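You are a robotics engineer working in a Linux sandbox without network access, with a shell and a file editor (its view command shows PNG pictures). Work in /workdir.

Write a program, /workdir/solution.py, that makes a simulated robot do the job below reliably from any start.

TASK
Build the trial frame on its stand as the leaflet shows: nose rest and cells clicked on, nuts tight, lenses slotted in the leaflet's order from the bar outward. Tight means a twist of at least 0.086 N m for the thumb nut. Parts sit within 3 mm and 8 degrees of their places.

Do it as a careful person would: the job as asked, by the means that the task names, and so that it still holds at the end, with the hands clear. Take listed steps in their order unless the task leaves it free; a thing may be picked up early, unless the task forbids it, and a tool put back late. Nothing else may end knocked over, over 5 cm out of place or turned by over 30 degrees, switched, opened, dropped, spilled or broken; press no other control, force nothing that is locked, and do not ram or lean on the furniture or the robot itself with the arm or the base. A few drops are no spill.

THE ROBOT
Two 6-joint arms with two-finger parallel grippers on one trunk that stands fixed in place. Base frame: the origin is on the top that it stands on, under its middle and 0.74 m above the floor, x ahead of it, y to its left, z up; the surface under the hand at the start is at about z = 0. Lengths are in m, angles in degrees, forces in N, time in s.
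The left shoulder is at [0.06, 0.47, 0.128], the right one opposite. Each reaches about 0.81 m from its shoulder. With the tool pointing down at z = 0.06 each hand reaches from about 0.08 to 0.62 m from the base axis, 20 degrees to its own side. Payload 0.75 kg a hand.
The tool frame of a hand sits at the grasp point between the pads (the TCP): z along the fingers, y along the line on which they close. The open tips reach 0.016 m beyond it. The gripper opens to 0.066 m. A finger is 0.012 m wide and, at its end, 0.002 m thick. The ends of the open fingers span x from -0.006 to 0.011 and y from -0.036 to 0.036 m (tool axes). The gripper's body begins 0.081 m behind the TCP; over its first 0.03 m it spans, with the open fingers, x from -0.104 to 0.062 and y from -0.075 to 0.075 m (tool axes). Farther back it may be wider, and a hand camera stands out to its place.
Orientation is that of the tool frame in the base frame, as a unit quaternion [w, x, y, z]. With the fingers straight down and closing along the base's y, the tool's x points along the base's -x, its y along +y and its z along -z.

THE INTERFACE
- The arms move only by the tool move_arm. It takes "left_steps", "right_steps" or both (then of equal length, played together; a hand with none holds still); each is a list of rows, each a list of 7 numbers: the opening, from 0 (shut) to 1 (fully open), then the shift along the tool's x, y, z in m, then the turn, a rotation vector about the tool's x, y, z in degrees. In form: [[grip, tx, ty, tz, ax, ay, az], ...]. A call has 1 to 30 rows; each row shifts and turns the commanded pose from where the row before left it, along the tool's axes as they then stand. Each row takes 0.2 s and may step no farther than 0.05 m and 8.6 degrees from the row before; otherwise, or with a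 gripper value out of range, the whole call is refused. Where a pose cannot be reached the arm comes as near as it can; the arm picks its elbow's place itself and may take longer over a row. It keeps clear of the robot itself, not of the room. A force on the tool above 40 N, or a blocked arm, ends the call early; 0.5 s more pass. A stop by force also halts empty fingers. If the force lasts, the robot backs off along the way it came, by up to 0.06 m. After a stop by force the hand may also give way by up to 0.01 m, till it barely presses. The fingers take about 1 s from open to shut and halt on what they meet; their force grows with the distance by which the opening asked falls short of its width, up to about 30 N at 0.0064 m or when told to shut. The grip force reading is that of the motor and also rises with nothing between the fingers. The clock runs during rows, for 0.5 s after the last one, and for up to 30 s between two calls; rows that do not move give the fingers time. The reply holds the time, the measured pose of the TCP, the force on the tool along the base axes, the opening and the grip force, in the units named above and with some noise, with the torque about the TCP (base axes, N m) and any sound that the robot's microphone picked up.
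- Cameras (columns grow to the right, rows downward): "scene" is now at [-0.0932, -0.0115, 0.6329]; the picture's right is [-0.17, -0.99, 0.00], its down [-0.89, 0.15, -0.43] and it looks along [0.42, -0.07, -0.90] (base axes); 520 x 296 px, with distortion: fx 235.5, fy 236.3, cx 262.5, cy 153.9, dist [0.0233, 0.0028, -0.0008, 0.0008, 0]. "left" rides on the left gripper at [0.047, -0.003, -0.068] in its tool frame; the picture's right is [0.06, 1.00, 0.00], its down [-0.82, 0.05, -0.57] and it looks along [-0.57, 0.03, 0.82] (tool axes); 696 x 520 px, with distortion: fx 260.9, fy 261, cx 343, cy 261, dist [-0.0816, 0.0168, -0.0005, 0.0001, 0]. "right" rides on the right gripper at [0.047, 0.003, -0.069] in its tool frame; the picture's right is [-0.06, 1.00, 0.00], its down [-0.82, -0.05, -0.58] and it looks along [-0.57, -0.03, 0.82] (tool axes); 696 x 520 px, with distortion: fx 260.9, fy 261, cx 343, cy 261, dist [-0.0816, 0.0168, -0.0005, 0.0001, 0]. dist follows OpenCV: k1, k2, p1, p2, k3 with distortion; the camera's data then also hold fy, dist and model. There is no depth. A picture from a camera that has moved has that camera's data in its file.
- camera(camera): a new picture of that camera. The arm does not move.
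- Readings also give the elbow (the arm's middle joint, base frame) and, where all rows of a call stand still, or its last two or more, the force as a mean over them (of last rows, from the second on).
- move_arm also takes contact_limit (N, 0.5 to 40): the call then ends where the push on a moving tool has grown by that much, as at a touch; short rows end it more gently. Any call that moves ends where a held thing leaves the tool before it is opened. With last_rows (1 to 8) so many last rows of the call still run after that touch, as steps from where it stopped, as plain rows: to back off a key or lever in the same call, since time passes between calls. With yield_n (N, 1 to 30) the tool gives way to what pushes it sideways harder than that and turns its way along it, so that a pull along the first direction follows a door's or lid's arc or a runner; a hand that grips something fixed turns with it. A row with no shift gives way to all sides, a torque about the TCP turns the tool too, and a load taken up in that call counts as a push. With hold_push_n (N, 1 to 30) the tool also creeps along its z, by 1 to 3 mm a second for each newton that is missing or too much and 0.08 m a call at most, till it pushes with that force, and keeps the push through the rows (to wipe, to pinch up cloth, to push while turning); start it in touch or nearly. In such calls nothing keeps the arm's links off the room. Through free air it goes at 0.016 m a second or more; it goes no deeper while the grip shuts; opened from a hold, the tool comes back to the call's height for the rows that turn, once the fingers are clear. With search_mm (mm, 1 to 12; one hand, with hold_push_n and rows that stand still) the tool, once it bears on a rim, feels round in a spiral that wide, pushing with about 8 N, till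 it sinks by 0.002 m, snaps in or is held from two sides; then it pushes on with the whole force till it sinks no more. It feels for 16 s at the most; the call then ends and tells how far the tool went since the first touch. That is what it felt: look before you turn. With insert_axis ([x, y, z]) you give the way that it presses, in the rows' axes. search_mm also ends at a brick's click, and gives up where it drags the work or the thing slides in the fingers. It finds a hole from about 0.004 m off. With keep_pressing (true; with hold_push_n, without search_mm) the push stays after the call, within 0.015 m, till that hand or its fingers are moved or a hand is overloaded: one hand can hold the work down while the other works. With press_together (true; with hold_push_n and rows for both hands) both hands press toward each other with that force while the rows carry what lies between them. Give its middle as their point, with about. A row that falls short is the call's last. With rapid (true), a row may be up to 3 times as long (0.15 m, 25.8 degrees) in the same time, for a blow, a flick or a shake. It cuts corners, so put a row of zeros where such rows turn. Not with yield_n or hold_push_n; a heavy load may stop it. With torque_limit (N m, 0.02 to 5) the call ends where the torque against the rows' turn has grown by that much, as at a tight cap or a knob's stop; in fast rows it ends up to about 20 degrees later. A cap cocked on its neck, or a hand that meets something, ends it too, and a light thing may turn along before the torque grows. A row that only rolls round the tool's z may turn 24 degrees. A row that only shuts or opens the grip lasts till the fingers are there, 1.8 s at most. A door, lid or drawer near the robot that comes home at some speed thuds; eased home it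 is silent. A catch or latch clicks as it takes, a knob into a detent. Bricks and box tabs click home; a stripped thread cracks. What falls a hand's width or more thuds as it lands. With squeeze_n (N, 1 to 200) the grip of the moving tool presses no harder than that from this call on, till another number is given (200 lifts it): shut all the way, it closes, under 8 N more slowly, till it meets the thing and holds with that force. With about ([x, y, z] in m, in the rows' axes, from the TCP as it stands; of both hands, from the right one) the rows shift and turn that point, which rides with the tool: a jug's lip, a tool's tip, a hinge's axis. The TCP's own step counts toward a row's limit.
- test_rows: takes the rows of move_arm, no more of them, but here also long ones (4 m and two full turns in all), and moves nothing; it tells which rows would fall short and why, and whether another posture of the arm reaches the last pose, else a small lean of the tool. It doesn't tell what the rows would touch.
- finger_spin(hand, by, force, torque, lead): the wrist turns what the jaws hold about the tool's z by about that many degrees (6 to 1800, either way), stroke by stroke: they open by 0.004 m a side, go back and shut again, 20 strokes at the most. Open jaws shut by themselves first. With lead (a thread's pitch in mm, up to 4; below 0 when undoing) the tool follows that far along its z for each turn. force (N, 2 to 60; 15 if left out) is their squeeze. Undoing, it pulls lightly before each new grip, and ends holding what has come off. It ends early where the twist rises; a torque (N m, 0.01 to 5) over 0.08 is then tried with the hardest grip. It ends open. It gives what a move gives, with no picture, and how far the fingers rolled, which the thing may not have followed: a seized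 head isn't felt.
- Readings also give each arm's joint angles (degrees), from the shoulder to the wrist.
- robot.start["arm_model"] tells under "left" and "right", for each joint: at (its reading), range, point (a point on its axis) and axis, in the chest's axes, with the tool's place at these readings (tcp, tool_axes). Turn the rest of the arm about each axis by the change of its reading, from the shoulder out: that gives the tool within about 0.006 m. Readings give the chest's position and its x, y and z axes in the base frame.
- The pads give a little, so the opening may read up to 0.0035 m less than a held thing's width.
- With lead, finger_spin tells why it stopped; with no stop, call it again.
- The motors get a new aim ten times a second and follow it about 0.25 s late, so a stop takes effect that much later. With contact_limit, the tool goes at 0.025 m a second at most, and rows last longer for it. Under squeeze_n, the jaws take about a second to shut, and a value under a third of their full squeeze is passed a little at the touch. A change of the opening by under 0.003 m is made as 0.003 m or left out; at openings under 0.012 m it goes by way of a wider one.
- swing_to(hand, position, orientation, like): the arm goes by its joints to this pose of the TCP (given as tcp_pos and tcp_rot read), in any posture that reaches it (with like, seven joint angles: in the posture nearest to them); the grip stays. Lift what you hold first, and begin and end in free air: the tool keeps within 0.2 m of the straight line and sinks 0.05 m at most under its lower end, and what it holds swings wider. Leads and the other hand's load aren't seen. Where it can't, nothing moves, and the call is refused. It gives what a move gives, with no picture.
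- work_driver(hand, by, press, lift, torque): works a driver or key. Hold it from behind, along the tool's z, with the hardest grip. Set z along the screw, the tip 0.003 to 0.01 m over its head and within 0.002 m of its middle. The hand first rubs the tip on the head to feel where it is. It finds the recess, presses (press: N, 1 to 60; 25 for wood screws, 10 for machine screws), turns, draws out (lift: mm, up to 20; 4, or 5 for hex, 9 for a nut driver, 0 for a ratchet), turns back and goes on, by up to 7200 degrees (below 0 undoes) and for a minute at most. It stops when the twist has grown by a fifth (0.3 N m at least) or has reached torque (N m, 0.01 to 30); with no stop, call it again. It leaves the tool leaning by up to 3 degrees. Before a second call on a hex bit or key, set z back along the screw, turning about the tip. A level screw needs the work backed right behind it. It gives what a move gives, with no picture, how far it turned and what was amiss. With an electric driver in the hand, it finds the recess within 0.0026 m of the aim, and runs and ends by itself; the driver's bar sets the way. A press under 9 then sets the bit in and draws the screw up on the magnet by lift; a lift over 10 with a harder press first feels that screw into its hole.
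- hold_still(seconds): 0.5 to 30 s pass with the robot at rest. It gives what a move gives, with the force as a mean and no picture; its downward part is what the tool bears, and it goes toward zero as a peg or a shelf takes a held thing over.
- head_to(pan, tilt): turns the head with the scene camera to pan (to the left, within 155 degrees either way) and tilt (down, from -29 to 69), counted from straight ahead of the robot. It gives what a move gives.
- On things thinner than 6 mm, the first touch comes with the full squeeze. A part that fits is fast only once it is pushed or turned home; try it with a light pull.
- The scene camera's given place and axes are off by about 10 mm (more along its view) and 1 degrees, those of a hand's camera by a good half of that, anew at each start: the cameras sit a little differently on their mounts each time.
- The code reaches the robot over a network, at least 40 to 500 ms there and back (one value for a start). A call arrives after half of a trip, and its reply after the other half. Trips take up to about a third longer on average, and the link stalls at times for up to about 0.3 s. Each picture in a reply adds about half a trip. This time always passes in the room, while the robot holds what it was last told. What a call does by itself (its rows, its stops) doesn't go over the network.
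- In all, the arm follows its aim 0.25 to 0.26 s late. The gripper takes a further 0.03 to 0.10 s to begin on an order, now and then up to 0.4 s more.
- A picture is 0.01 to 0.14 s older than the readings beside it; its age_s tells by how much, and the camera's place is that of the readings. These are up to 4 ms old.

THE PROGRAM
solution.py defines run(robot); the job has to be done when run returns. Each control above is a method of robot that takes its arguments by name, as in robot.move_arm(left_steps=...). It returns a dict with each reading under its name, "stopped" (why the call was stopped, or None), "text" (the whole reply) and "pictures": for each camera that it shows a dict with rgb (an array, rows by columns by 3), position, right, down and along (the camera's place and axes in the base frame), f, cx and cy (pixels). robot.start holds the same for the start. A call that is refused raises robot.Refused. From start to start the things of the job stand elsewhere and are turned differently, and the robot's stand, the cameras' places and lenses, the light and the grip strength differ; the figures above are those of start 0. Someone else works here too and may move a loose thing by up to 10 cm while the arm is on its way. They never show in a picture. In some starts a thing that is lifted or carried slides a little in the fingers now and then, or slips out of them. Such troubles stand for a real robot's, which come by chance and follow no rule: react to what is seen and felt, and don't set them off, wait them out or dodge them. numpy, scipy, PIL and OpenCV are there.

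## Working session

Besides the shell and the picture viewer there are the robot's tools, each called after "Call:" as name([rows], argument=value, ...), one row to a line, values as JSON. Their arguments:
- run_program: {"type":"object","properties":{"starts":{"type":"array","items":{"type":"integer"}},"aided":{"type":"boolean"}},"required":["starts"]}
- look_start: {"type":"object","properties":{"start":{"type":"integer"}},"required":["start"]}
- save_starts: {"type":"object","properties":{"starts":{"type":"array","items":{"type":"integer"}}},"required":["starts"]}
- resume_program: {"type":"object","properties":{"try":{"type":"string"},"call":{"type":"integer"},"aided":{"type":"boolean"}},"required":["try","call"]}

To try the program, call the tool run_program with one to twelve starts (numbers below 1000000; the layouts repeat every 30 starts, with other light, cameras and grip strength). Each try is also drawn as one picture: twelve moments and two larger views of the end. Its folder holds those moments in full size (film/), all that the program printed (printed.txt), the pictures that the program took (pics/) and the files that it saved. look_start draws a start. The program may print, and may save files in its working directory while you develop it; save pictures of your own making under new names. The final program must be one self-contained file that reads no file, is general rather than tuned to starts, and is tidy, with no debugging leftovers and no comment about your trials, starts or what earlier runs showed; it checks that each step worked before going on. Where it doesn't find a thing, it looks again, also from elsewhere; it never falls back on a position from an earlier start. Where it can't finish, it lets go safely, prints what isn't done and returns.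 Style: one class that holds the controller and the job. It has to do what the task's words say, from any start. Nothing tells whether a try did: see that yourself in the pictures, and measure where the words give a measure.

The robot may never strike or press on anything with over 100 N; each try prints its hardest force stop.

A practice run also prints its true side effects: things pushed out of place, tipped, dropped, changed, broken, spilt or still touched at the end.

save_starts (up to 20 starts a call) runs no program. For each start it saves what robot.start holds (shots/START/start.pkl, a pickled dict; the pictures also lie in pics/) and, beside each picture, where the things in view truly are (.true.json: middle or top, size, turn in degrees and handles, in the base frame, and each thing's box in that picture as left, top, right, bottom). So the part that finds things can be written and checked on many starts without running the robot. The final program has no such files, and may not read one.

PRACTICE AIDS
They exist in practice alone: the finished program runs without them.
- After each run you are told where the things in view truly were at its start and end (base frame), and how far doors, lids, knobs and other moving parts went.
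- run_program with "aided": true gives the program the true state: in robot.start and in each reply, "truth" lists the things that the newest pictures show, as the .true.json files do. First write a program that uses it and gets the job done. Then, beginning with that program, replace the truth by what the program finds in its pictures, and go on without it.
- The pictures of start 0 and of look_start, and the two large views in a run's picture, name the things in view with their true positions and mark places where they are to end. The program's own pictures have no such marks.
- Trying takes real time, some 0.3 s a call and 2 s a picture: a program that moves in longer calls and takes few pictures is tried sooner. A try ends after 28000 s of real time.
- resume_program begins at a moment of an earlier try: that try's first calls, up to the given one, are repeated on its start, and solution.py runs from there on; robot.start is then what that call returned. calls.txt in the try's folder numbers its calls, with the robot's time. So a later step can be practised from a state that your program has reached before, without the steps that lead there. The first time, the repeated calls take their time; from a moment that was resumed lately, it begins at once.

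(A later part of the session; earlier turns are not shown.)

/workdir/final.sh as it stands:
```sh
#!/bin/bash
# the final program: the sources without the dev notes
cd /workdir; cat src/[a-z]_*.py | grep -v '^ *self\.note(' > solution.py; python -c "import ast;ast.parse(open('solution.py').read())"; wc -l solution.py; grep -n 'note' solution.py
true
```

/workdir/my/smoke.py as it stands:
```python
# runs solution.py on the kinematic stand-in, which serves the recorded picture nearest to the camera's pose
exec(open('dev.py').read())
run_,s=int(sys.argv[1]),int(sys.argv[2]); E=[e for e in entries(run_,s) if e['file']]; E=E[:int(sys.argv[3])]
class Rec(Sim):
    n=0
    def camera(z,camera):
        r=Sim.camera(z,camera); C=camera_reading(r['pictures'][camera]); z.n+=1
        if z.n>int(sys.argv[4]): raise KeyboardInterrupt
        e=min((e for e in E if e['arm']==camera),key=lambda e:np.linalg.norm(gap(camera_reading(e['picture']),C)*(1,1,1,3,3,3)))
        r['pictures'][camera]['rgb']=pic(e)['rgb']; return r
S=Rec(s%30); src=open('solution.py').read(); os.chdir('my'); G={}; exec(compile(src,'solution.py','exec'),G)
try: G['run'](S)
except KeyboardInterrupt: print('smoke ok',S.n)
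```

View /workdir/my/a.png

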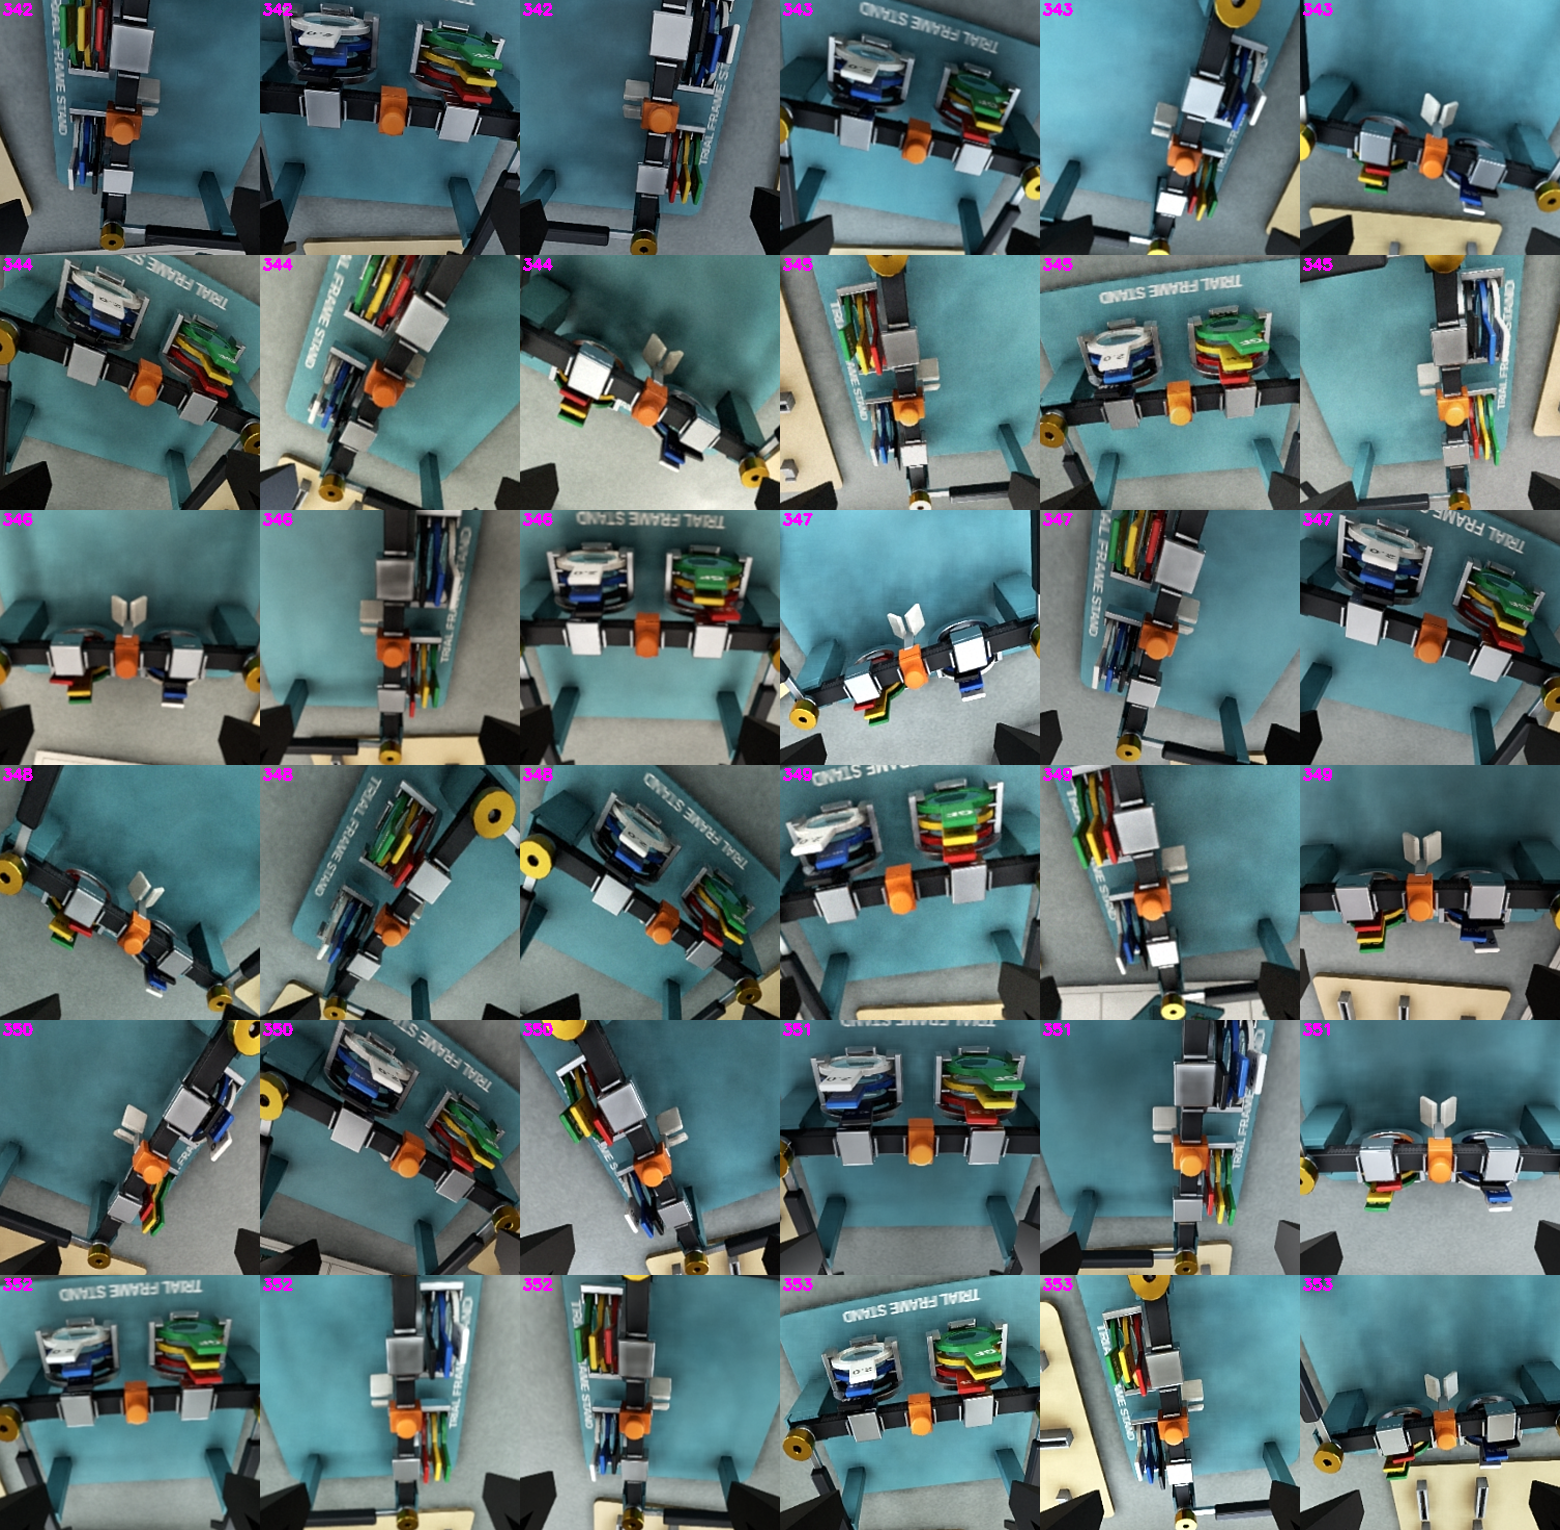

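```bash
cd /workdir; ./final.sh; python my/lint.py | grep -v "unused arg .* self"; diff old/solution_run40.py solution.py; grep -nE "open\(|pickle|truth|import os" solution.py; cp solution.py old/solution_run44.py; rm -rf old/src_run44; cp -r src old/src_run44; timeout 400 python my/smoke.py 35 80 60 30 2>&1 | tail -2
```

```text
2666 solution.py
unused def __init__
default never overridden sample_edges spacing
default never overridden find_edges count
1643,1644c1643,1644
<         edge_on = thing.kind == 'lens' and thing is view.arm.load
<         if edge_on:
---
>         spread, least, margin = LEEWAY[thing.state], PLAIN, 0.08
>         if thing is view.arm.load and thing.kind == 'lens':
1646,1647c1646,1650
<         spread = LEEWAY['edge on' if edge_on else thing.state]
<         least = FAINT if thing.kind == 'nut' and thing is view.arm.load else PLAIN
---
>             spread = LEEWAY['edge on']
>         elif thing is view.arm.load and thing.kind == 'nut':
>             # Between the fingers, a polished nut may mirror little but the dark hand.
>             view.paints['brass'] = np.maximum(paint(view, 'brass'), 0.8 * ramp(view.grey, 70, 35))
>             least, margin = FAINT, 0.13
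1656c1659
<         if merit(near) > max(least, best - 0.08) and self.accept(view, thing, near, 25):
---
>         if merit(near) > max(least, best - margin) and self.accept(view, thing, near, 25):
1658c1661
<         if merit(far) < least + 0.05 or far.count < 1.5 * thing.shape.radius:
---
>         if merit(far) < PLAIN + 0.05 or far.count < 1.5 * thing.shape.radius:
1749c1752
<                 fit = self.sweep_for(views, thing, middle - half, middle + half)
---
>                 fit = self.lying_fit(views, thing, middle - half, middle + half)
1811,1815c1814,1817
<     def lying_fit(self, views, thing):
<         """The best fit of a loose part about where it was. If that is in doubt, each way to lie there is tried."""
<         place, middle = self.place_of(thing), carry(self.place_of(thing), thing.shape.middle)[:2]
<         fits = [self.best_fit(views, thing, [place], UNSURE), self.sweep_for(views, thing, middle - 30, middle + 30)]
<         fit = self.likeliest(thing, fits)
---
>     def lying_fit(self, views, thing, low, high, known=()):
>         """The best fit of a loose part between two corners. If it is in doubt, each way to lie there is tried."""
>         fit = self.likeliest(thing, [self.best_fit(views, thing, known, UNSURE),
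>                                      self.sweep_for(views, thing, low, high)])
1827c1829,1832
<         fit = views and (self.seat_fit if thing.state == 'placed' else self.lying_fit)(views, thing)
---
>         if thing.state == 'placed':
>             fit = views and self.seat_fit(views, thing)
>         else:
>             fit = views and self.lying_fit(views, thing, middle[:2] - 30, middle[:2] + 30, [self.place_of(thing)])
smoke ok 31
```

Call:
run_program(starts=[324,325,326,327,328,329,330,331,332,333,334,335], aided=false)

```text
start 324: the program ran to its end; ended at 1422 s after 914 calls; force stops 0; side effects: none; picture: runs/044_start324/film.png
truly, at the start (base frame, m): trial frame stand middle [0.313, 0.022, 0.041], turned -29.0 degrees; bridge bar middle [0.384, -0.207, 0.032], turned -90.0 degrees; side arm middle [0.32, 0.344, 0.033], turned -93.0 degrees; side arm middle [0.405, 0.292, 0.01], turned -87.0 degrees; minus sphere lens middle [0.314, -0.205, 0.038], turned -90.0 degrees; plus sphere lens middle [0.254, -0.143, 0.038], turned -90.0 degrees; minus cylinder lens middle [0.254, -0.267, 0.038], turned -90.0 degrees; plus cylinder lens middle [0.314, -0.143, 0.038], turned -90.0 degrees; filter lens middle [0.254, -0.205, 0.038], turned -90.0 degrees; prism lens middle [0.314, -0.267, 0.038], turned -90.0 degrees; lens cell middle [0.382, 0.206, 0.042], turned -93.0 degrees; lens cell middle [0.316, 0.209, 0.042], turned -93.0 degrees; thumb nut middle [0.283, 0.264, 0.014], turned -93.0 degrees; trial lens board middle [0.322, -0.207, 0.012], turned -90.0 degrees; frame parts board middle [0.318, 0.264, 0.035], turned -93.0 degrees; trial frame leaflet middle [0.587, -0.01, 0.133], turned -82.0 degrees
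truly, at the end (base frame, m): trial frame stand middle [0.314, 0.024, 0.041], turned -30.0 degrees; bridge bar middle [0.299, -0.002, 0.076], turned -30.0 degrees; side arm middle [0.269, 0.088, 0.067], turned -30.0 degrees; side arm middle [0.391, 0.019, 0.067], turned -30.0 degrees; minus sphere lens middle [0.266, 0.002, 0.051], turned -30.0 degrees; plus sphere lens middle [0.322, -0.03, 0.051], turned -30.0 degrees; minus cylinder lens middle [0.262, -0.004, 0.051], turned -30.0 degrees; plus cylinder lens middle [0.315, -0.034, 0.051], turned -30.0 degrees; filter lens middle [0.259, -0.01, 0.051], turned -30.0 degrees; prism lens middle [0.314, -0.042, 0.051], turned -30.0 degrees; nose rest middle [0.302, 0.003, 0.062], turned -30.0 degrees; lens cell middle [0.321, -0.028, 0.048], turned -30.0 degrees; thumb nut middle [0.36, -0.037, 0.086], turned 123.0 degrees; lens cell middle [0.266, 0.004, 0.048], turned -30.0 degrees; thumb nut middle [0.238, 0.033, 0.086], turned -77.0 degrees; orange t-shirt middle [0.302, 0.487, 0.028], its own corners (two of the hem, then the upper outer ends) [[0.239, 0.505, 0.002], [0.268, 0.418, 0.002], [0.298, 0.391, 0.001], [0.258, 0.569, 0.001]], the middle of its top edge [0.402, 0.466, 0.002], 20% lying open

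start 325: the program ran to its end; ended at 766 s after 623 calls; force stops 0; side effects: none; picture: runs/044_start325/film.png
truly, at the start (base frame, m): trial frame stand middle [0.276, -0.073, 0.041], turned -22.0 degrees; bridge bar middle [0.388, -0.343, 0.032], turned -104.0 degrees; side arm middle [0.321, 0.233, 0.033], turned -90.0 degrees; side arm middle [0.321, 0.195, 0.033], turned -90.0 degrees; minus sphere lens middle [0.32, -0.325, 0.038], turned -104.0 degrees; plus sphere lens middle [0.276, -0.251, 0.038], turned -104.0 degrees; minus cylinder lens middle [0.247, -0.371, 0.038], turned -104.0 degrees; plus cylinder lens middle [0.335, -0.265, 0.038], turned -104.0 degrees; filter lens middle [0.262, -0.311, 0.038], turned -104.0 degrees; prism lens middle [0.306, -0.385, 0.038], turned -104.0 degrees; nose rest middle [0.275, 0.091, 0.016], turned -91.0 degrees; lens cell middle [0.407, 0.143, 0.028], turned -72.0 degrees; thumb nut middle [0.224, 0.194, 0.014], turned -44.0 degrees; lens cell middle [0.323, 0.098, 0.042], turned -90.0 degrees; thumb nut middle [0.227, 0.145, 0.014], turned 164.0 degrees; trial lens board middle [0.327, -0.329, 0.012], turned -104.0 degrees
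truly, at the end (base frame, m): trial frame stand middle [0.276, -0.073, 0.041], turned -22.0 degrees; bridge bar middle [0.16, 0.034, 0.008], turned 3.0 degrees; side arm middle [0.321, 0.233, 0.033], turned -90.0 degrees; side arm middle [0.321, 0.195, 0.033], turned -90.0 degrees; minus sphere lens middle [0.32, -0.325, 0.038], turned -104.0 degrees; plus sphere lens middle [0.276, -0.251, 0.038], turned -104.0 degrees; minus cylinder lens middle [0.247, -0.371, 0.038], turned -104.0 degrees; plus cylinder lens middle [0.334, -0.265, 0.038], turned -104.0 degrees; filter lens middle [0.262, -0.311, 0.038], turned -104.0 degrees; prism lens middle [0.305, -0.385, 0.038], turned -104.0 degrees; nose rest middle [0.275, 0.091, 0.016], turned -91.0 degrees; lens cell middle [0.407, 0.143, 0.028], turned -72.0 degrees; thumb nut middle [0.224, 0.194, 0.014], turned -44.0 degrees; lens cell middle [0.323, 0.098, 0.042], turned -90.0 degrees; thumb nut middle [0.227, 0.145, 0.014], turned 164.0 degrees; orange t-shirt middle [0.302, 0.387, 0.028], its own corners (two of the hem, then the upper outer ends) [[0.239, 0.405, 0.002], [0.268, 0.318, 0.002], [0.298, 0.291, 0.001], [0.258, 0.469, 0.001]], the middle of its top edge [0.402, 0.366, 0.002], 20% lying open
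Not done: bar, nose rest, left cell, right cell, left side arm, right side arm, left nut, right nut, red lens, black lens, yellow lens, blue lens, green lens, white lens. Last trouble: the bar does not go in

start 326: the program ran to its end; ended at 1699 s after 1002 calls; force stops 0; side effects: none; picture: runs/044_start326/film.png
truly, at the start (base frame, m): trial frame stand middle [0.31, -0.005, 0.041], turned -2.0 degrees; bridge bar middle [0.373, -0.243, 0.032], turned -102.0 degrees; side arm middle [0.313, 0.327, 0.033], turned -87.0 degrees; side arm middle [0.315, 0.289, 0.033], turned -87.0 degrees; minus sphere lens middle [0.305, -0.226, 0.038], turned -102.0 degrees; plus sphere lens middle [0.259, -0.153, 0.038], turned -102.0 degrees; minus cylinder lens middle [0.233, -0.274, 0.038], turned -102.0 degrees; plus cylinder lens middle [0.318, -0.166, 0.038], turned -102.0 degrees; filter lens middle [0.246, -0.214, 0.038], turned -102.0 degrees; prism lens middle [0.292, -0.287, 0.038], turned -102.0 degrees; nose rest middle [0.225, 0.146, 0.014], turned -154.0 degrees; lens cell middle [0.386, 0.164, 0.02], turned -129.0 degrees; thumb nut middle [0.411, 0.262, 0.014], turned 59.0 degrees; lens cell middle [0.322, 0.192, 0.042], turned -87.0 degrees; thumb nut middle [0.362, 0.26, 0.014], turned -2.0 degrees; frame parts board middle [0.318, 0.247, 0.035], turned -87.0 degrees
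truly, at the end (base frame, m): trial frame stand middle [0.31, -0.003, 0.041], turned -2.0 degrees; bridge bar middle [0.309, -0.033, 0.076], turned -2.0 degrees; side arm middle [0.382, 0.028, 0.067], turned -3.0 degrees; side arm middle [0.242, 0.034, 0.067], turned -3.0 degrees; minus sphere lens middle [0.278, -0.044, 0.051], turned -3.0 degrees; plus sphere lens middle [0.339, -0.047, 0.051], turned -3.0 degrees; minus cylinder lens middle [0.277, -0.051, 0.051], turned -3.0 degrees; plus cylinder lens middle [0.341, -0.054, 0.051], turned -3.0 degrees; filter lens middle [0.277, -0.058, 0.051], turned -3.0 degrees; prism lens middle [0.341, -0.061, 0.051], turned -3.0 degrees; nose rest middle [0.309, -0.027, 0.062], turned -2.0 degrees; lens cell middle [0.34, -0.045, 0.048], turned -3.0 degrees; thumb nut middle [0.379, -0.036, 0.086], turned -32.0 degrees; lens cell middle [0.276, -0.043, 0.048], turned -3.0 degrees; thumb nut middle [0.239, -0.03, 0.086], turned 71.0 degrees; orange t-shirt middle [0.302, 0.487, 0.028], its own corners (two of the hem, then the upper outer ends) [[0.239, 0.505, 0.002], [0.267, 0.418, 0.002], [0.298, 0.391, 0.001], [0.258, 0.569, 0.001]], the middle of its top edge [0.401, 0.466, 0.002], 20% lying open

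start 327: the program ran to its end; ended at 1570 s after 1073 calls; force stops 0; side effects: none; picture: runs/044_start327/film.png
truly, at the start (base frame, m): trial frame stand middle [0.338, 0.012, 0.041], turned -176.0 degrees; bridge bar middle [0.386, -0.233, 0.032], turned -96.0 degrees; side arm middle [0.338, 0.337, 0.033], turned -90.0 degrees; side arm middle [0.338, 0.299, 0.033], turned -90.0 degrees; minus sphere lens middle [0.316, -0.223, 0.038], turned -96.0 degrees; plus sphere lens middle [0.263, -0.155, 0.038], turned -96.0 degrees; minus cylinder lens middle [0.25, -0.278, 0.038], turned -96.0 degrees; plus cylinder lens middle [0.323, -0.162, 0.038], turned -96.0 degrees; filter lens middle [0.257, -0.217, 0.038], turned -96.0 degrees; prism lens middle [0.309, -0.285, 0.038], turned -96.0 degrees; nose rest middle [0.272, 0.191, 0.04], turned -90.0 degrees; lens cell middle [0.401, 0.255, 0.028], turned -112.0 degrees; thumb nut middle [0.277, 0.241, 0.014], turned -87.0 degrees; lens cell middle [0.324, 0.156, 0.028], turned -3.0 degrees; thumb nut middle [0.397, 0.133, 0.006], turned -48.0 degrees; frame parts board middle [0.339, 0.257, 0.035], turned -90.0 degrees
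truly, at the end (base frame, m): trial frame stand middle [0.337, 0.005, 0.041], turned -175.0 degrees; bridge bar middle [0.335, 0.034, 0.076], turned -175.0 degrees; side arm middle [0.27, -0.035, 0.067], turned -176.0 degrees; side arm middle [0.41, -0.023, 0.067], turned -175.0 degrees; minus sphere lens middle [0.368, 0.05, 0.051], turned -177.0 degrees; plus sphere lens middle [0.304, 0.044, 0.051], turned -175.0 degrees; minus cylinder lens middle [0.365, 0.056, 0.051], turned -177.0 degrees; plus cylinder lens middle [0.302, 0.051, 0.051], turned -175.0 degrees; filter lens middle [0.364, 0.063, 0.051], turned -176.0 degrees; prism lens middle [0.299, 0.058, 0.051], turned -175.0 degrees; nose rest middle [0.336, 0.028, 0.062], turned -175.0 degrees; lens cell middle [0.302, 0.043, 0.048], turned -175.0 degrees; thumb nut middle [0.405, 0.04, 0.086], turned -109.0 degrees; lens cell middle [0.366, 0.048, 0.048], turned -177.0 degrees; thumb nut middle [0.265, 0.028, 0.086], turned -7.0 degrees; orange t-shirt middle [0.302, 0.487, 0.028], its own corners (two of the hem, then the upper outer ends) [[0.239, 0.505, 0.002], [0.268, 0.418, 0.002], [0.298, 0.391, 0.001], [0.258, 0.569, 0.001]], the middle of its top edge [0.402, 0.466, 0.002], 20% lying open

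start 328: the program ran to its end; ended at 1651 s after 1092 calls; force stops 0; side effects: none; picture: runs/044_start328/film.png
truly, at the start (base frame, m): trial frame stand middle [0.326, 0.017, 0.041], turned -168.0 degrees; bridge bar middle [0.385, -0.232, 0.032], turned -92.0 degrees; side arm middle [0.415, 0.262, 0.01], turned -88.0 degrees; side arm middle [0.321, 0.295, 0.033], turned -90.0 degrees; minus sphere lens middle [0.315, -0.228, 0.038], turned -92.0 degrees; plus sphere lens middle [0.257, -0.164, 0.038], turned -92.0 degrees; minus cylinder lens middle [0.253, -0.288, 0.038], turned -92.0 degrees; plus cylinder lens middle [0.317, -0.166, 0.038], turned -92.0 degrees; filter lens middle [0.255, -0.226, 0.038], turned -92.0 degrees; prism lens middle [0.313, -0.29, 0.038], turned -92.0 degrees; nose rest middle [0.256, 0.187, 0.04], turned -90.0 degrees; lens cell middle [0.405, 0.147, 0.018], turned -44.0 degrees; thumb nut middle [0.305, 0.141, 0.006], turned 71.0 degrees; lens cell middle [0.323, 0.198, 0.042], turned -90.0 degrees; thumb nut middle [0.211, 0.2, 0.007], turned 89.0 degrees; trial lens board middle [0.323, -0.23, 0.012], turned -92.0 degrees
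truly, at the end (base frame, m): trial frame stand middle [0.325, 0.012, 0.041], turned -167.0 degrees; bridge bar middle [0.318, 0.041, 0.076], turned -167.0 degrees; side arm middle [0.264, -0.038, 0.067], turned -167.0 degrees; side arm middle [0.401, -0.005, 0.067], turned -167.0 degrees; minus sphere lens middle [0.347, 0.061, 0.051], turned -167.0 degrees; plus sphere lens middle [0.285, 0.046, 0.051], turned -166.0 degrees; minus cylinder lens middle [0.343, 0.067, 0.051], turned -167.0 degrees; plus cylinder lens middle [0.283, 0.052, 0.051], turned -166.0 degrees; filter lens middle [0.341, 0.073, 0.051], turned -167.0 degrees; prism lens middle [0.279, 0.059, 0.051], turned -167.0 degrees; nose rest middle [0.319, 0.035, 0.062], turned -166.0 degrees; lens cell middle [0.284, 0.045, 0.048], turned -166.0 degrees; thumb nut middle [0.386, 0.057, 0.086], turned -94.0 degrees; lens cell middle [0.346, 0.059, 0.048], turned -167.0 degrees; thumb nut middle [0.25, 0.025, 0.086], turned -174.0 degrees; orange t-shirt middle [0.302, 0.487, 0.028], its own corners (two of the hem, then the upper outer ends) [[0.239, 0.505, 0.002], [0.268, 0.418, 0.002], [0.298, 0.391, 0.001], [0.258, 0.569, 0.001]], the middle of its top edge [0.402, 0.466, 0.002], 20% lying open

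start 329: the program ran to its end; ended at 1487 s after 1051 calls; force stops 0; side effects: none; picture: runs/044_start329/film.png
truly, at the start (base frame, m): trial frame stand middle [0.256, -0.023, 0.041], turned 174.0 degrees; bridge bar middle [0.383, -0.25, 0.032], turned -79.0 degrees; side arm middle [0.334, 0.29, 0.033], turned -90.0 degrees; side arm middle [0.334, 0.252, 0.033], turned -90.0 degrees; minus sphere lens middle [0.314, -0.261, 0.038], turned -79.0 degrees; plus sphere lens middle [0.243, -0.212, 0.038], turned -79.0 degrees; minus cylinder lens middle [0.266, -0.333, 0.038], turned -79.0 degrees; plus cylinder lens middle [0.302, -0.2, 0.038], turned -79.0 degrees; filter lens middle [0.255, -0.272, 0.038], turned -79.0 degrees; prism lens middle [0.325, -0.322, 0.038], turned -79.0 degrees; nose rest middle [0.263, 0.172, 0.016], turned 159.0 degrees; lens cell middle [0.402, 0.155, 0.042], turned -90.0 degrees; thumb nut middle [0.414, 0.222, 0.014], turned -116.0 degrees; lens cell middle [0.336, 0.155, 0.042], turned -90.0 degrees; thumb nut middle [0.393, 0.091, 0.006], turned 72.0 degrees; frame parts board middle [0.335, 0.21, 0.035], turned -90.0 degrees
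truly, at the end (base frame, m): trial frame stand middle [0.254, -0.033, 0.041], turned 174.0 degrees; bridge bar middle [0.257, -0.003, 0.076], turned 174.0 degrees; side arm middle [0.32, -0.074, 0.067], turned 173.0 degrees; side arm middle [0.181, -0.059, 0.067], turned 174.0 degrees; minus sphere lens middle [0.289, 0.006, 0.051], turned 174.0 degrees; plus sphere lens middle [0.229, 0.012, 0.051], turned 174.0 degrees; minus cylinder lens middle [0.293, 0.013, 0.051], turned 174.0 degrees; plus cylinder lens middle [0.226, 0.02, 0.051], turned 174.0 degrees; filter lens middle [0.292, 0.02, 0.051], turned 174.0 degrees; prism lens middle [0.227, 0.026, 0.051], turned 174.0 degrees; nose rest middle [0.257, -0.009, 0.062], turned 176.0 degrees; lens cell middle [0.227, 0.011, 0.048], turned 174.0 degrees; thumb nut middle [0.327, -0.011, 0.086], turned -81.0 degrees; lens cell middle [0.29, 0.005, 0.048], turned 174.0 degrees; thumb nut middle [0.188, 0.004, 0.086], turned 72.0 degrees; orange t-shirt middle [0.302, 0.437, 0.028], its own corners (two of the hem, then the upper outer ends) [[0.239, 0.455, 0.002], [0.268, 0.368, 0.002], [0.298, 0.341, 0.001], [0.258, 0.519, 0.001]], the middle of its top edge [0.402, 0.416, 0.002], 20% lying open

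start 330: the program ran to its end; ended at 1485 s after 1034 calls; force stops 0; side effects: none; picture: runs/044_start330/film.png
truly, at the start (base frame, m): trial frame stand middle [0.295, 0.014, 0.041], turned 15.0 degrees; bridge bar middle [0.382, -0.227, 0.032], turned -91.0 degrees; side arm middle [0.325, 0.34, 0.033], turned -88.0 degrees; side arm middle [0.326, 0.302, 0.033], turned -88.0 degrees; minus sphere lens middle [0.312, -0.224, 0.038], turned -91.0 degrees; plus sphere lens middle [0.253, -0.16, 0.038], turned -91.0 degrees; minus cylinder lens middle [0.25, -0.284, 0.038], turned -91.0 degrees; plus cylinder lens middle [0.313, -0.162, 0.038], turned -91.0 degrees; filter lens middle [0.252, -0.222, 0.038], turned -91.0 degrees; prism lens middle [0.31, -0.286, 0.038], turned -91.0 degrees; nose rest middle [0.23, 0.168, 0.012], turned 170.0 degrees; lens cell middle [0.397, 0.208, 0.042], turned -88.0 degrees; thumb nut middle [0.24, 0.238, 0.014], turned -47.0 degrees; lens cell middle [0.303, 0.176, 0.028], turned -19.0 degrees; thumb nut middle [0.386, 0.257, 0.014], turned -19.0 degrees; trial lens board middle [0.32, -0.226, 0.012], turned -91.0 degrees
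truly, at the end (base frame, m): trial frame stand middle [0.295, 0.013, 0.041], turned 15.0 degrees; bridge bar middle [0.303, -0.016, 0.076], turned 15.0 degrees; side arm middle [0.354, 0.065, 0.067], turned 15.0 degrees; side arm middle [0.219, 0.027, 0.067], turned 16.0 degrees; minus sphere lens middle [0.277, -0.036, 0.051], turned 16.0 degrees; plus sphere lens middle [0.336, -0.02, 0.051], turned 16.0 degrees; minus cylinder lens middle [0.279, -0.043, 0.051], turned 16.0 degrees; plus cylinder lens middle [0.338, -0.026, 0.051], turned 16.0 degrees; filter lens middle [0.281, -0.049, 0.051], turned 16.0 degrees; prism lens middle [0.34, -0.033, 0.051], turned 17.0 degrees; nose rest middle [0.302, -0.01, 0.062], turned 15.0 degrees; lens cell middle [0.276, -0.035, 0.048], turned 16.0 degrees; thumb nut middle [0.236, -0.034, 0.086], turned 34.0 degrees; lens cell middle [0.337, -0.018, 0.048], turned 16.0 degrees; thumb nut middle [0.371, 0.003, 0.086], turned -58.0 degrees; orange t-shirt middle [0.302, 0.487, 0.028], its own corners (two of the hem, then the upper outer ends) [[0.239, 0.505, 0.002], [0.267, 0.418, 0.002], [0.298, 0.391, 0.001], [0.258, 0.569, 0.001]], the middle of its top edge [0.401, 0.466, 0.002], 20% lying open

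start 331: the program ran to its end; ended at 1758 s after 1122 calls; force stops 0; side effects: none; picture: runs/044_start331/film.png
truly, at the start (base frame, m): trial frame stand middle [0.244, -0.026, 0.041], turned -12.0 degrees; bridge bar middle [0.367, -0.31, 0.032], turned -109.0 degrees; side arm middle [0.321, 0.283, 0.033], turned -90.0 degrees; side arm middle [0.321, 0.245, 0.033], turned -90.0 degrees; minus sphere lens middle [0.301, -0.286, 0.038], turned -109.0 degrees; plus sphere lens middle [0.264, -0.208, 0.038], turned -109.0 degrees; minus cylinder lens middle [0.225, -0.325, 0.038], turned -109.0 degrees; plus cylinder lens middle [0.321, -0.227, 0.038], turned -109.0 degrees; filter lens middle [0.244, -0.267, 0.038], turned -109.0 degrees; prism lens middle [0.282, -0.344, 0.038], turned -109.0 degrees; nose rest middle [0.398, 0.201, 0.016], turned 69.0 degrees; lens cell middle [0.427, 0.125, 0.018], turned 141.0 degrees; lens cell middle [0.323, 0.148, 0.042], turned -90.0 degrees; thumb nut middle [0.252, 0.115, 0.014], turned 147.0 degrees; frame parts board middle [0.322, 0.203, 0.035], turned -90.0 degrees; trial frame leaflet middle [0.586, -0.031, 0.133], turned -87.0 degrees
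truly, at the end (base frame, m): trial frame stand middle [0.245, -0.022, 0.041], turned -13.0 degrees; bridge bar middle [0.238, -0.051, 0.076], turned -13.0 degrees; side arm middle [0.321, -0.004, 0.067], turned -14.0 degrees; side arm middle [0.184, 0.028, 0.067], turned -13.0 degrees; minus sphere lens middle [0.203, -0.055, 0.051], turned -13.0 degrees; plus sphere lens middle [0.268, -0.071, 0.051], turned -13.0 degrees; minus cylinder lens middle [0.204, -0.063, 0.051], turned -13.0 degrees; plus cylinder lens middle [0.266, -0.077, 0.051], turned -13.0 degrees; filter lens middle [0.202, -0.069, 0.051], turned -13.0 degrees; prism lens middle [0.265, -0.084, 0.051], turned -13.0 degrees; nose rest middle [0.24, -0.045, 0.062], turned -12.0 degrees; lens cell middle [0.267, -0.069, 0.048], turned -13.0 degrees; thumb nut middle [0.306, -0.066, 0.086], turned 82.0 degrees; lens cell middle [0.205, -0.055, 0.048], turned -13.0 degrees; thumb nut middle [0.17, -0.035, 0.086], turned 78.0 degrees; trial lens board middle [0.309, -0.29, 0.012], turned -109.0 degrees

start 332: the program ran to its end; ended at 1570 s after 1111 calls; force stops 0; side effects: none; picture: runs/044_start332/film.png
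truly, at the start (base frame, m): trial frame stand middle [0.344, 0.017, 0.041], turned 77.0 degrees; bridge bar middle [0.379, -0.24, 0.032], turned -96.0 degrees; side arm middle [0.301, 0.327, 0.033], turned -86.0 degrees; side arm middle [0.304, 0.289, 0.033], turned -86.0 degrees; minus sphere lens middle [0.31, -0.231, 0.038], turned -96.0 degrees; plus sphere lens middle [0.256, -0.163, 0.038], turned -96.0 degrees; minus cylinder lens middle [0.244, -0.287, 0.038], turned -96.0 degrees; plus cylinder lens middle [0.316, -0.169, 0.038], turned -96.0 degrees; filter lens middle [0.25, -0.225, 0.038], turned -96.0 degrees; prism lens middle [0.303, -0.293, 0.038], turned -96.0 degrees; nose rest middle [0.225, 0.214, 0.016], turned -176.0 degrees; lens cell middle [0.379, 0.198, 0.042], turned -86.0 degrees; thumb nut middle [0.374, 0.248, 0.014], turned 131.0 degrees; lens cell middle [0.313, 0.193, 0.042], turned -86.0 degrees; thumb nut middle [0.317, 0.254, 0.014], turned 43.0 degrees; trial lens board middle [0.317, -0.234, 0.012], turned -96.0 degrees
truly, at the end (base frame, m): trial frame stand middle [0.344, 0.017, 0.041], turned 77.0 degrees; bridge bar middle [0.373, 0.01, 0.076], turned 77.0 degrees; side arm middle [0.326, 0.092, 0.067], turned 76.0 degrees; side arm middle [0.295, -0.044, 0.067], turned 78.0 degrees; minus sphere lens middle [0.378, -0.026, 0.051], turned 77.0 degrees; plus sphere lens middle [0.393, 0.04, 0.051], turned 77.0 degrees; minus cylinder lens middle [0.384, -0.027, 0.051], turned 77.0 degrees; plus cylinder lens middle [0.399, 0.038, 0.051], turned 77.0 degrees; filter lens middle [0.391, -0.027, 0.051], turned 77.0 degrees; prism lens middle [0.406, 0.037, 0.051], turned 77.0 degrees; nose rest middle [0.367, 0.011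, 0.062], turned 77.0 degrees; lens cell middle [0.391, 0.038, 0.048], turned 77.0 degrees; thumb nut middle [0.388, 0.078, 0.086], turned -1.0 degrees; lens cell middle [0.377, -0.024, 0.048], turned 77.0 degrees; thumb nut middle [0.357, -0.059, 0.086], turned -124.0 degrees; orange t-shirt middle [0.302, 0.487, 0.028], its own corners (two of the hem, then the upper outer ends) [[0.239, 0.505, 0.002], [0.268, 0.418, 0.002], [0.298, 0.391, 0.001], [0.258, 0.569, 0.001]], the middle of its top edge [0.402, 0.466, 0.002], 20% lying open

start 333: the program ran to its end; ended at 1888 s after 1116 calls; force stops 0; side effects: none; picture: runs/044_start333/film.png
truly, at the start (base frame, m): trial frame stand middle [0.345, 0.017, 0.041], turned 74.0 degrees; bridge bar middle [0.394, -0.225, 0.032], turned -96.0 degrees; side arm middle [0.321, 0.333, 0.033], turned -90.0 degrees; side arm middle [0.321, 0.295, 0.033], turned -90.0 degrees; minus sphere lens middle [0.325, -0.216, 0.038], turned -96.0 degrees; plus sphere lens middle [0.271, -0.148, 0.038], turned -96.0 degrees; minus cylinder lens middle [0.258, -0.271, 0.038], turned -96.0 degrees; plus cylinder lens middle [0.331, -0.154, 0.038], turned -96.0 degrees; filter lens middle [0.265, -0.21, 0.038], turned -96.0 degrees; prism lens middle [0.318, -0.277, 0.038], turned -96.0 degrees; nose rest middle [0.193, 0.207, 0.009], turned -168.0 degrees; lens cell middle [0.38, 0.158, 0.02], turned -88.0 degrees; thumb nut middle [0.247, 0.251, 0.014], turned -90.0 degrees; lens cell middle [0.3, 0.198, 0.028], turned -170.0 degrees; thumb nut middle [0.344, 0.264, 0.014], turned -164.0 degrees; trial lens board middle [0.332, -0.219, 0.012], turned -96.0 degrees
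truly, at the end (base frame, m): trial frame stand middle [0.345, 0.017, 0.041], turned 74.0 degrees; bridge bar middle [0.373, 0.009, 0.076], turned 74.0 degrees; side arm middle [0.332, 0.094, 0.067], turned 73.0 degrees; side arm middle [0.292, -0.04, 0.067], turned 73.0 degrees; minus sphere lens middle [0.377, -0.024, 0.051], turned 73.0 degrees; plus sphere lens middle [0.395, 0.038, 0.051], turned 74.0 degrees; minus cylinder lens middle [0.384, -0.027, 0.051], turned 73.0 degrees; plus cylinder lens middle [0.402, 0.035, 0.051], turned 74.0 degrees; filter lens middle [0.391, -0.028, 0.051], turned 73.0 degrees; prism lens middle [0.408, 0.031, 0.051], turned 74.0 degrees; nose rest middle [0.368, 0.011, 0.062], turned 72.0 degrees; lens cell middle [0.393, 0.036, 0.048], turned 74.0 degrees; thumb nut middle [0.354, -0.058, 0.086], turned -145.0 degrees; lens cell middle [0.375, -0.025, 0.048], turned 73.0 degrees; thumb nut middle [0.393, 0.076, 0.086], turned -133.0 degrees; orange t-shirt middle [0.302, 0.487, 0.028], its own corners (two of the hem, then the upper outer ends) [[0.239, 0.505, 0.002], [0.268, 0.418, 0.002], [0.298, 0.391, 0.001], [0.258, 0.569, 0.001]], the middle of its top edge [0.402, 0.466, 0.002], 20% lying open

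start 334: the program ran to its end; ended at 1796 s after 1081 calls; force stops 0; side effects: none; picture: runs/044_start334/film.png
truly, at the start (base frame, m): trial frame stand middle [0.237, 0.022, 0.041], turned -158.0 degrees; bridge bar middle [0.378, -0.246, 0.032], turned -99.0 degrees; side arm middle [0.321, 0.333, 0.033], turned -90.0 degrees; side arm middle [0.321, 0.295, 0.033], turned -90.0 degrees; minus sphere lens middle [0.309, -0.233, 0.038], turned -99.0 degrees; plus sphere lens middle [0.26, -0.162, 0.038], turned -99.0 degrees; minus cylinder lens middle [0.24, -0.284, 0.038], turned -99.0 degrees; plus cylinder lens middle [0.32, -0.172, 0.038], turned -99.0 degrees; filter lens middle [0.25, -0.223, 0.038], turned -99.0 degrees; prism lens middle [0.299, -0.294, 0.038], turned -99.0 degrees; nose rest middle [0.334, 0.169, 0.016], turned -41.0 degrees; lens cell middle [0.392, 0.234, 0.028], turned 113.0 degrees; thumb nut middle [0.253, 0.231, 0.014], turned 8.0 degrees; lens cell middle [0.328, 0.242, 0.028], turned -93.0 degrees; frame parts board middle [0.322, 0.253, 0.035], turned -90.0 degrees; trial lens board middle [0.317, -0.236, 0.012], turned -99.0 degrees
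truly, at the end (base frame, m): trial frame stand middle [0.237, 0.015, 0.041], turned -156.0 degrees; bridge bar middle [0.225, 0.042, 0.076], turned -156.0 degrees; side arm middle [0.315, 0.013, 0.067], turned -156.0 degrees; side arm middle [0.187, -0.045, 0.067], turned -156.0 degrees; minus sphere lens middle [0.25, 0.068, 0.051], turned -155.0 degrees; plus sphere lens middle [0.192, 0.041, 0.051], turned -155.0 degrees; minus cylinder lens middle [0.244, 0.072, 0.051], turned -155.0 degrees; plus cylinder lens middle [0.186, 0.046, 0.051], turned -155.0 degrees; filter lens middle [0.244, 0.08, 0.051], turned -155.0 degrees; prism lens middle [0.186, 0.054, 0.051], turned -155.0 degrees; nose rest middle [0.227, 0.037, 0.062], turned -154.0 degrees; lens cell middle [0.191, 0.039, 0.048], turned -155.0 degrees; thumb nut middle [0.289, 0.071, 0.086], turned -113.0 degrees; lens cell middle [0.249, 0.066, 0.048], turned -155.0 degrees; thumb nut middle [0.161, 0.013, 0.086], turned -8.0 degrees; orange t-shirt middle [0.302, 0.487, 0.028], its own corners (two of the hem, then the upper outer ends) [[0.239, 0.505, 0.002], [0.268, 0.418, 0.002], [0.298, 0.391, 0.001], [0.258, 0.569, 0.001]], the middle of its top edge [0.402, 0.466, 0.002], 20% lying open

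start 335: the program ran to its end; ended at 1575 s after 1061 calls; force stops 0; side effects: none; picture: runs/044_start335/film.png
truly, at the start (base frame, m): trial frame stand middle [0.257, 0.024, 0.041], turned -172.0 degrees; bridge bar middle [0.381, -0.223, 0.032], turned -99.0 degrees; side arm middle [0.321, 0.333, 0.033], turned -90.0 degrees; side arm middle [0.321, 0.295, 0.033], turned -90.0 degrees; minus sphere lens middle [0.312, -0.21, 0.038], turned -99.0 degrees; plus sphere lens middle [0.263, -0.139, 0.038], turned -99.0 degrees; minus cylinder lens middle [0.243, -0.261, 0.038], turned -99.0 degrees; plus cylinder lens middle [0.322, -0.148, 0.038], turned -99.0 degrees; filter lens middle [0.253, -0.2, 0.038], turned -99.0 degrees; prism lens middle [0.302, -0.271, 0.038], turned -99.0 degrees; nose rest middle [0.215, 0.214, 0.012], turned -163.0 degrees; lens cell middle [0.389, 0.198, 0.042], turned -90.0 degrees; thumb nut middle [0.276, 0.142, 0.007], turned 0.0 degrees; lens cell middle [0.323, 0.198, 0.042], turned -90.0 degrees; thumb nut middle [0.254, 0.243, 0.014], turned -76.0 degrees; trial lens board middle [0.32, -0.213, 0.012], turned -99.0 degrees
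truly, at the end (base frame, m): trial frame stand middle [0.256, 0.013, 0.041], turned -171.0 degrees; bridge bar middle [0.252, 0.042, 0.076], turned -171.0 degrees; side arm middle [0.33, -0.01, 0.067], turned -171.0 degrees; side arm middle [0.192, -0.032, 0.067], turned -172.0 degrees; minus sphere lens middle [0.28, 0.06, 0.051], turned -172.0 degrees; plus sphere lens middle [0.22, 0.051, 0.051], turned -171.0 degrees; minus cylinder lens middle [0.279, 0.067, 0.051], turned -172.0 degrees; plus cylinder lens middle [0.218, 0.057, 0.051], turned -171.0 degrees; filter lens middle [0.278, 0.073, 0.051], turned -172.0 degrees; prism lens middle [0.217, 0.064, 0.051], turned -171.0 degrees; nose rest middle [0.253, 0.037, 0.062], turned -172.0 degrees; lens cell middle [0.219, 0.049, 0.048], turned -171.0 degrees; thumb nut middle [0.183, 0.032, 0.086], turned -113.0 degrees; lens cell middle [0.282, 0.059, 0.048], turned -172.0 degrees; thumb nut middle [0.321, 0.053, 0.086], turned 70.0 degrees; orange t-shirt middle [0.302, 0.487, 0.028], its own corners (two of the hem, then the upper outer ends) [[0.239, 0.505, 0.002], [0.268, 0.418, 0.002], [0.298, 0.391, 0.001], [0.258, 0.569, 0.001]], the middle of its top edge [0.402, 0.466, 0.002], 20% lying open
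```

```bash
cd /workdir; head -60 runs/044_start325/calls.txt | cut -c1-200; ls runs/044_start325/pics/*.png | xargs -n1 basename | tr '\n' ' '; cat my/u1.py
```

```text
1 3.1 s swing_to
2 5.5 s move_arm
3 5.7 s camera
4 10.6 s swing_to
5 13.1 s move_arm
6 13.3 s camera
7 16.1 s move_arm
8 16.3 s camera
9 21.3 s move_arm
10 21.5 s camera
11 25.5 s move_arm
12 25.7 s camera
13 30.3 s move_arm
14 30.6 s camera
15 45.7 s move_arm
16 46.0 s camera
17 49.9 s move_arm
18 50.1 s camera
19 56.4 s move_arm
20 56.6 s camera
21 65.7 s move_arm
22 66.0 s camera
23 68.9 s move_arm
24 69.1 s camera
25 70.5 s move_arm
26 71.7 s move_arm
27 72.8 s move_arm
28 74.0 s move_arm
29 75.1 s move_arm
30 76.2 s move_arm
31 77.4 s move_arm
32 78.3 s move_arm
33 79.6 s move_arm
34 81.3 s move_arm
35 81.6 s camera
36 85.9 s move_arm
37 86.1 s camera
38 88.2 s move_arm
39 88.4 s camera
40 89.9 s move_arm
41 91.0 s move_arm
42 92.2 s move_arm
43 93.3 s move_arm
44 94.4 s move_arm
45 94.7 s camera
46 96.5 s move_arm
47 97.6 s move_arm
48 98.7 s move_arm
49 99.9 s move_arm
50 101.0 s move_arm
51 102.1 s move_arm
52 102.4 s camera
53 104.4 s move_arm
54 105.5 s move_arm
55 106.6 s move_arm
56 107.8 s move_arm
57 108.9 s move_arm
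58 110.0 s move_arm
59 111.2 s move_arm
60 112.3 s move_arm
000_left.png 000_right.png 000_scene.png 004_right.png 008_left.png 011_left.png 014_left.png 016_left.png 019_left.png 022_right.png 024_right.png 027_right.png 030_right.png 032_right.png 045_right.png 048_right.png 050_right.png 057_right.png 066_right.png 081_right.png 083_right.png 090_right.png 100_right.png 102_right.png 109_right.png 118_right.png 120_right.png 127_right.png 135_right.png 142_right.png 145_right.png 151_right.png 159_right.png 171_right.png 173_right.png 180_right.png 189_right.png 191_right.png 197_right.png 206_right.png 208_right.png 215_right.png 223_right.png 226_right.png 232_right.png 240_right.png 246_right.png 248_right.png 255_right.png 262_right.png 267_right.png 270_right.png 276_right.png 282_right.png 284_right.png 291_right.png 299_right.png 301_right.png 308_right.png 315_right.png 324_right.png 326_right.png 332_right.png 340_right.png 353_right.png 355_right.png 362_right.png 369_right.png 371_right.png 377_right.png 386_right.png 388_right.png 394_right.png 401_right.png 403_right.png 409_right.png 416_right.png 424_right.png 426_right.png 432_right.png 440_right.png 442_right.png 449_right.png 455_right.png 457_right.png 463_right.png 470_right.png 478_right.png 480_right.png 486_right.png 494_right.png 496_right.png 503_right.png 509_right.png 511_right.png 517_right.png 526_right.png 528_right.png 534_right.png 541_right.png 543_right.png 549_right.png 557_right.png 565_right.png 567_right.png 573_right.png 580_right.png 587_right.png 589_right.png 595_right.png 604_right.png 606_right.png 612_right.png 620_right.png # sheet of the program's own pictures of an unlogged run: u1.py run start first last [step] [crop]
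import sys,glob,re,cv2,numpy as np,json
run,s,a,b=map(int,sys.argv[1:5]); step=int(sys.argv[5]) if len(sys.argv)>5 else 1
d=f'/workdir/runs/{run:03d}_start{s}'
F=sorted((int(re.search(r'(\d+)_\w+\.png',f)[1]),f) for f in glob.glob(d+'/pics/*.png') if '/000_' not in f)
T={int(l.split()[0]):l.split()[1] for l in open(d+'/calls.txt')}
if b<0: F=F[a:]
else: F=[x for x in F if a<=x[0]<=b][::step]
tiles=[]
for k,f in F:
    im=cv2.imread(f); h,w=im.shape[:2]; im=im[int(h*.02):int(h*.62),int(w*.24):int(w*.76)]
    W=int(sys.argv[6]) if len(sys.argv)>6 else 260
    im=cv2.resize(im,(W,int(W*im.shape[0]/im.shape[1])),interpolation=cv2.INTER_AREA)
    cv2.putText(im,f'{k}{f.split("_")[-1][0]} {T.get(k)}',(2,14),0,0.5,(255,0,255),2); tiles.append(im)
n=max(1,1560//tiles[0].shape[1]); tiles=[cv2.resize(t,tiles[0].shape[1::-1]) for t in tiles]
while len(tiles)%n: tiles.append(tiles[0]*0)
cv2.imwrite('/workdir/my/a.png',np.vstack([np.hstack(tiles[i:i+n]) for i in range(0,len(tiles),n)])); print(len(F))
```

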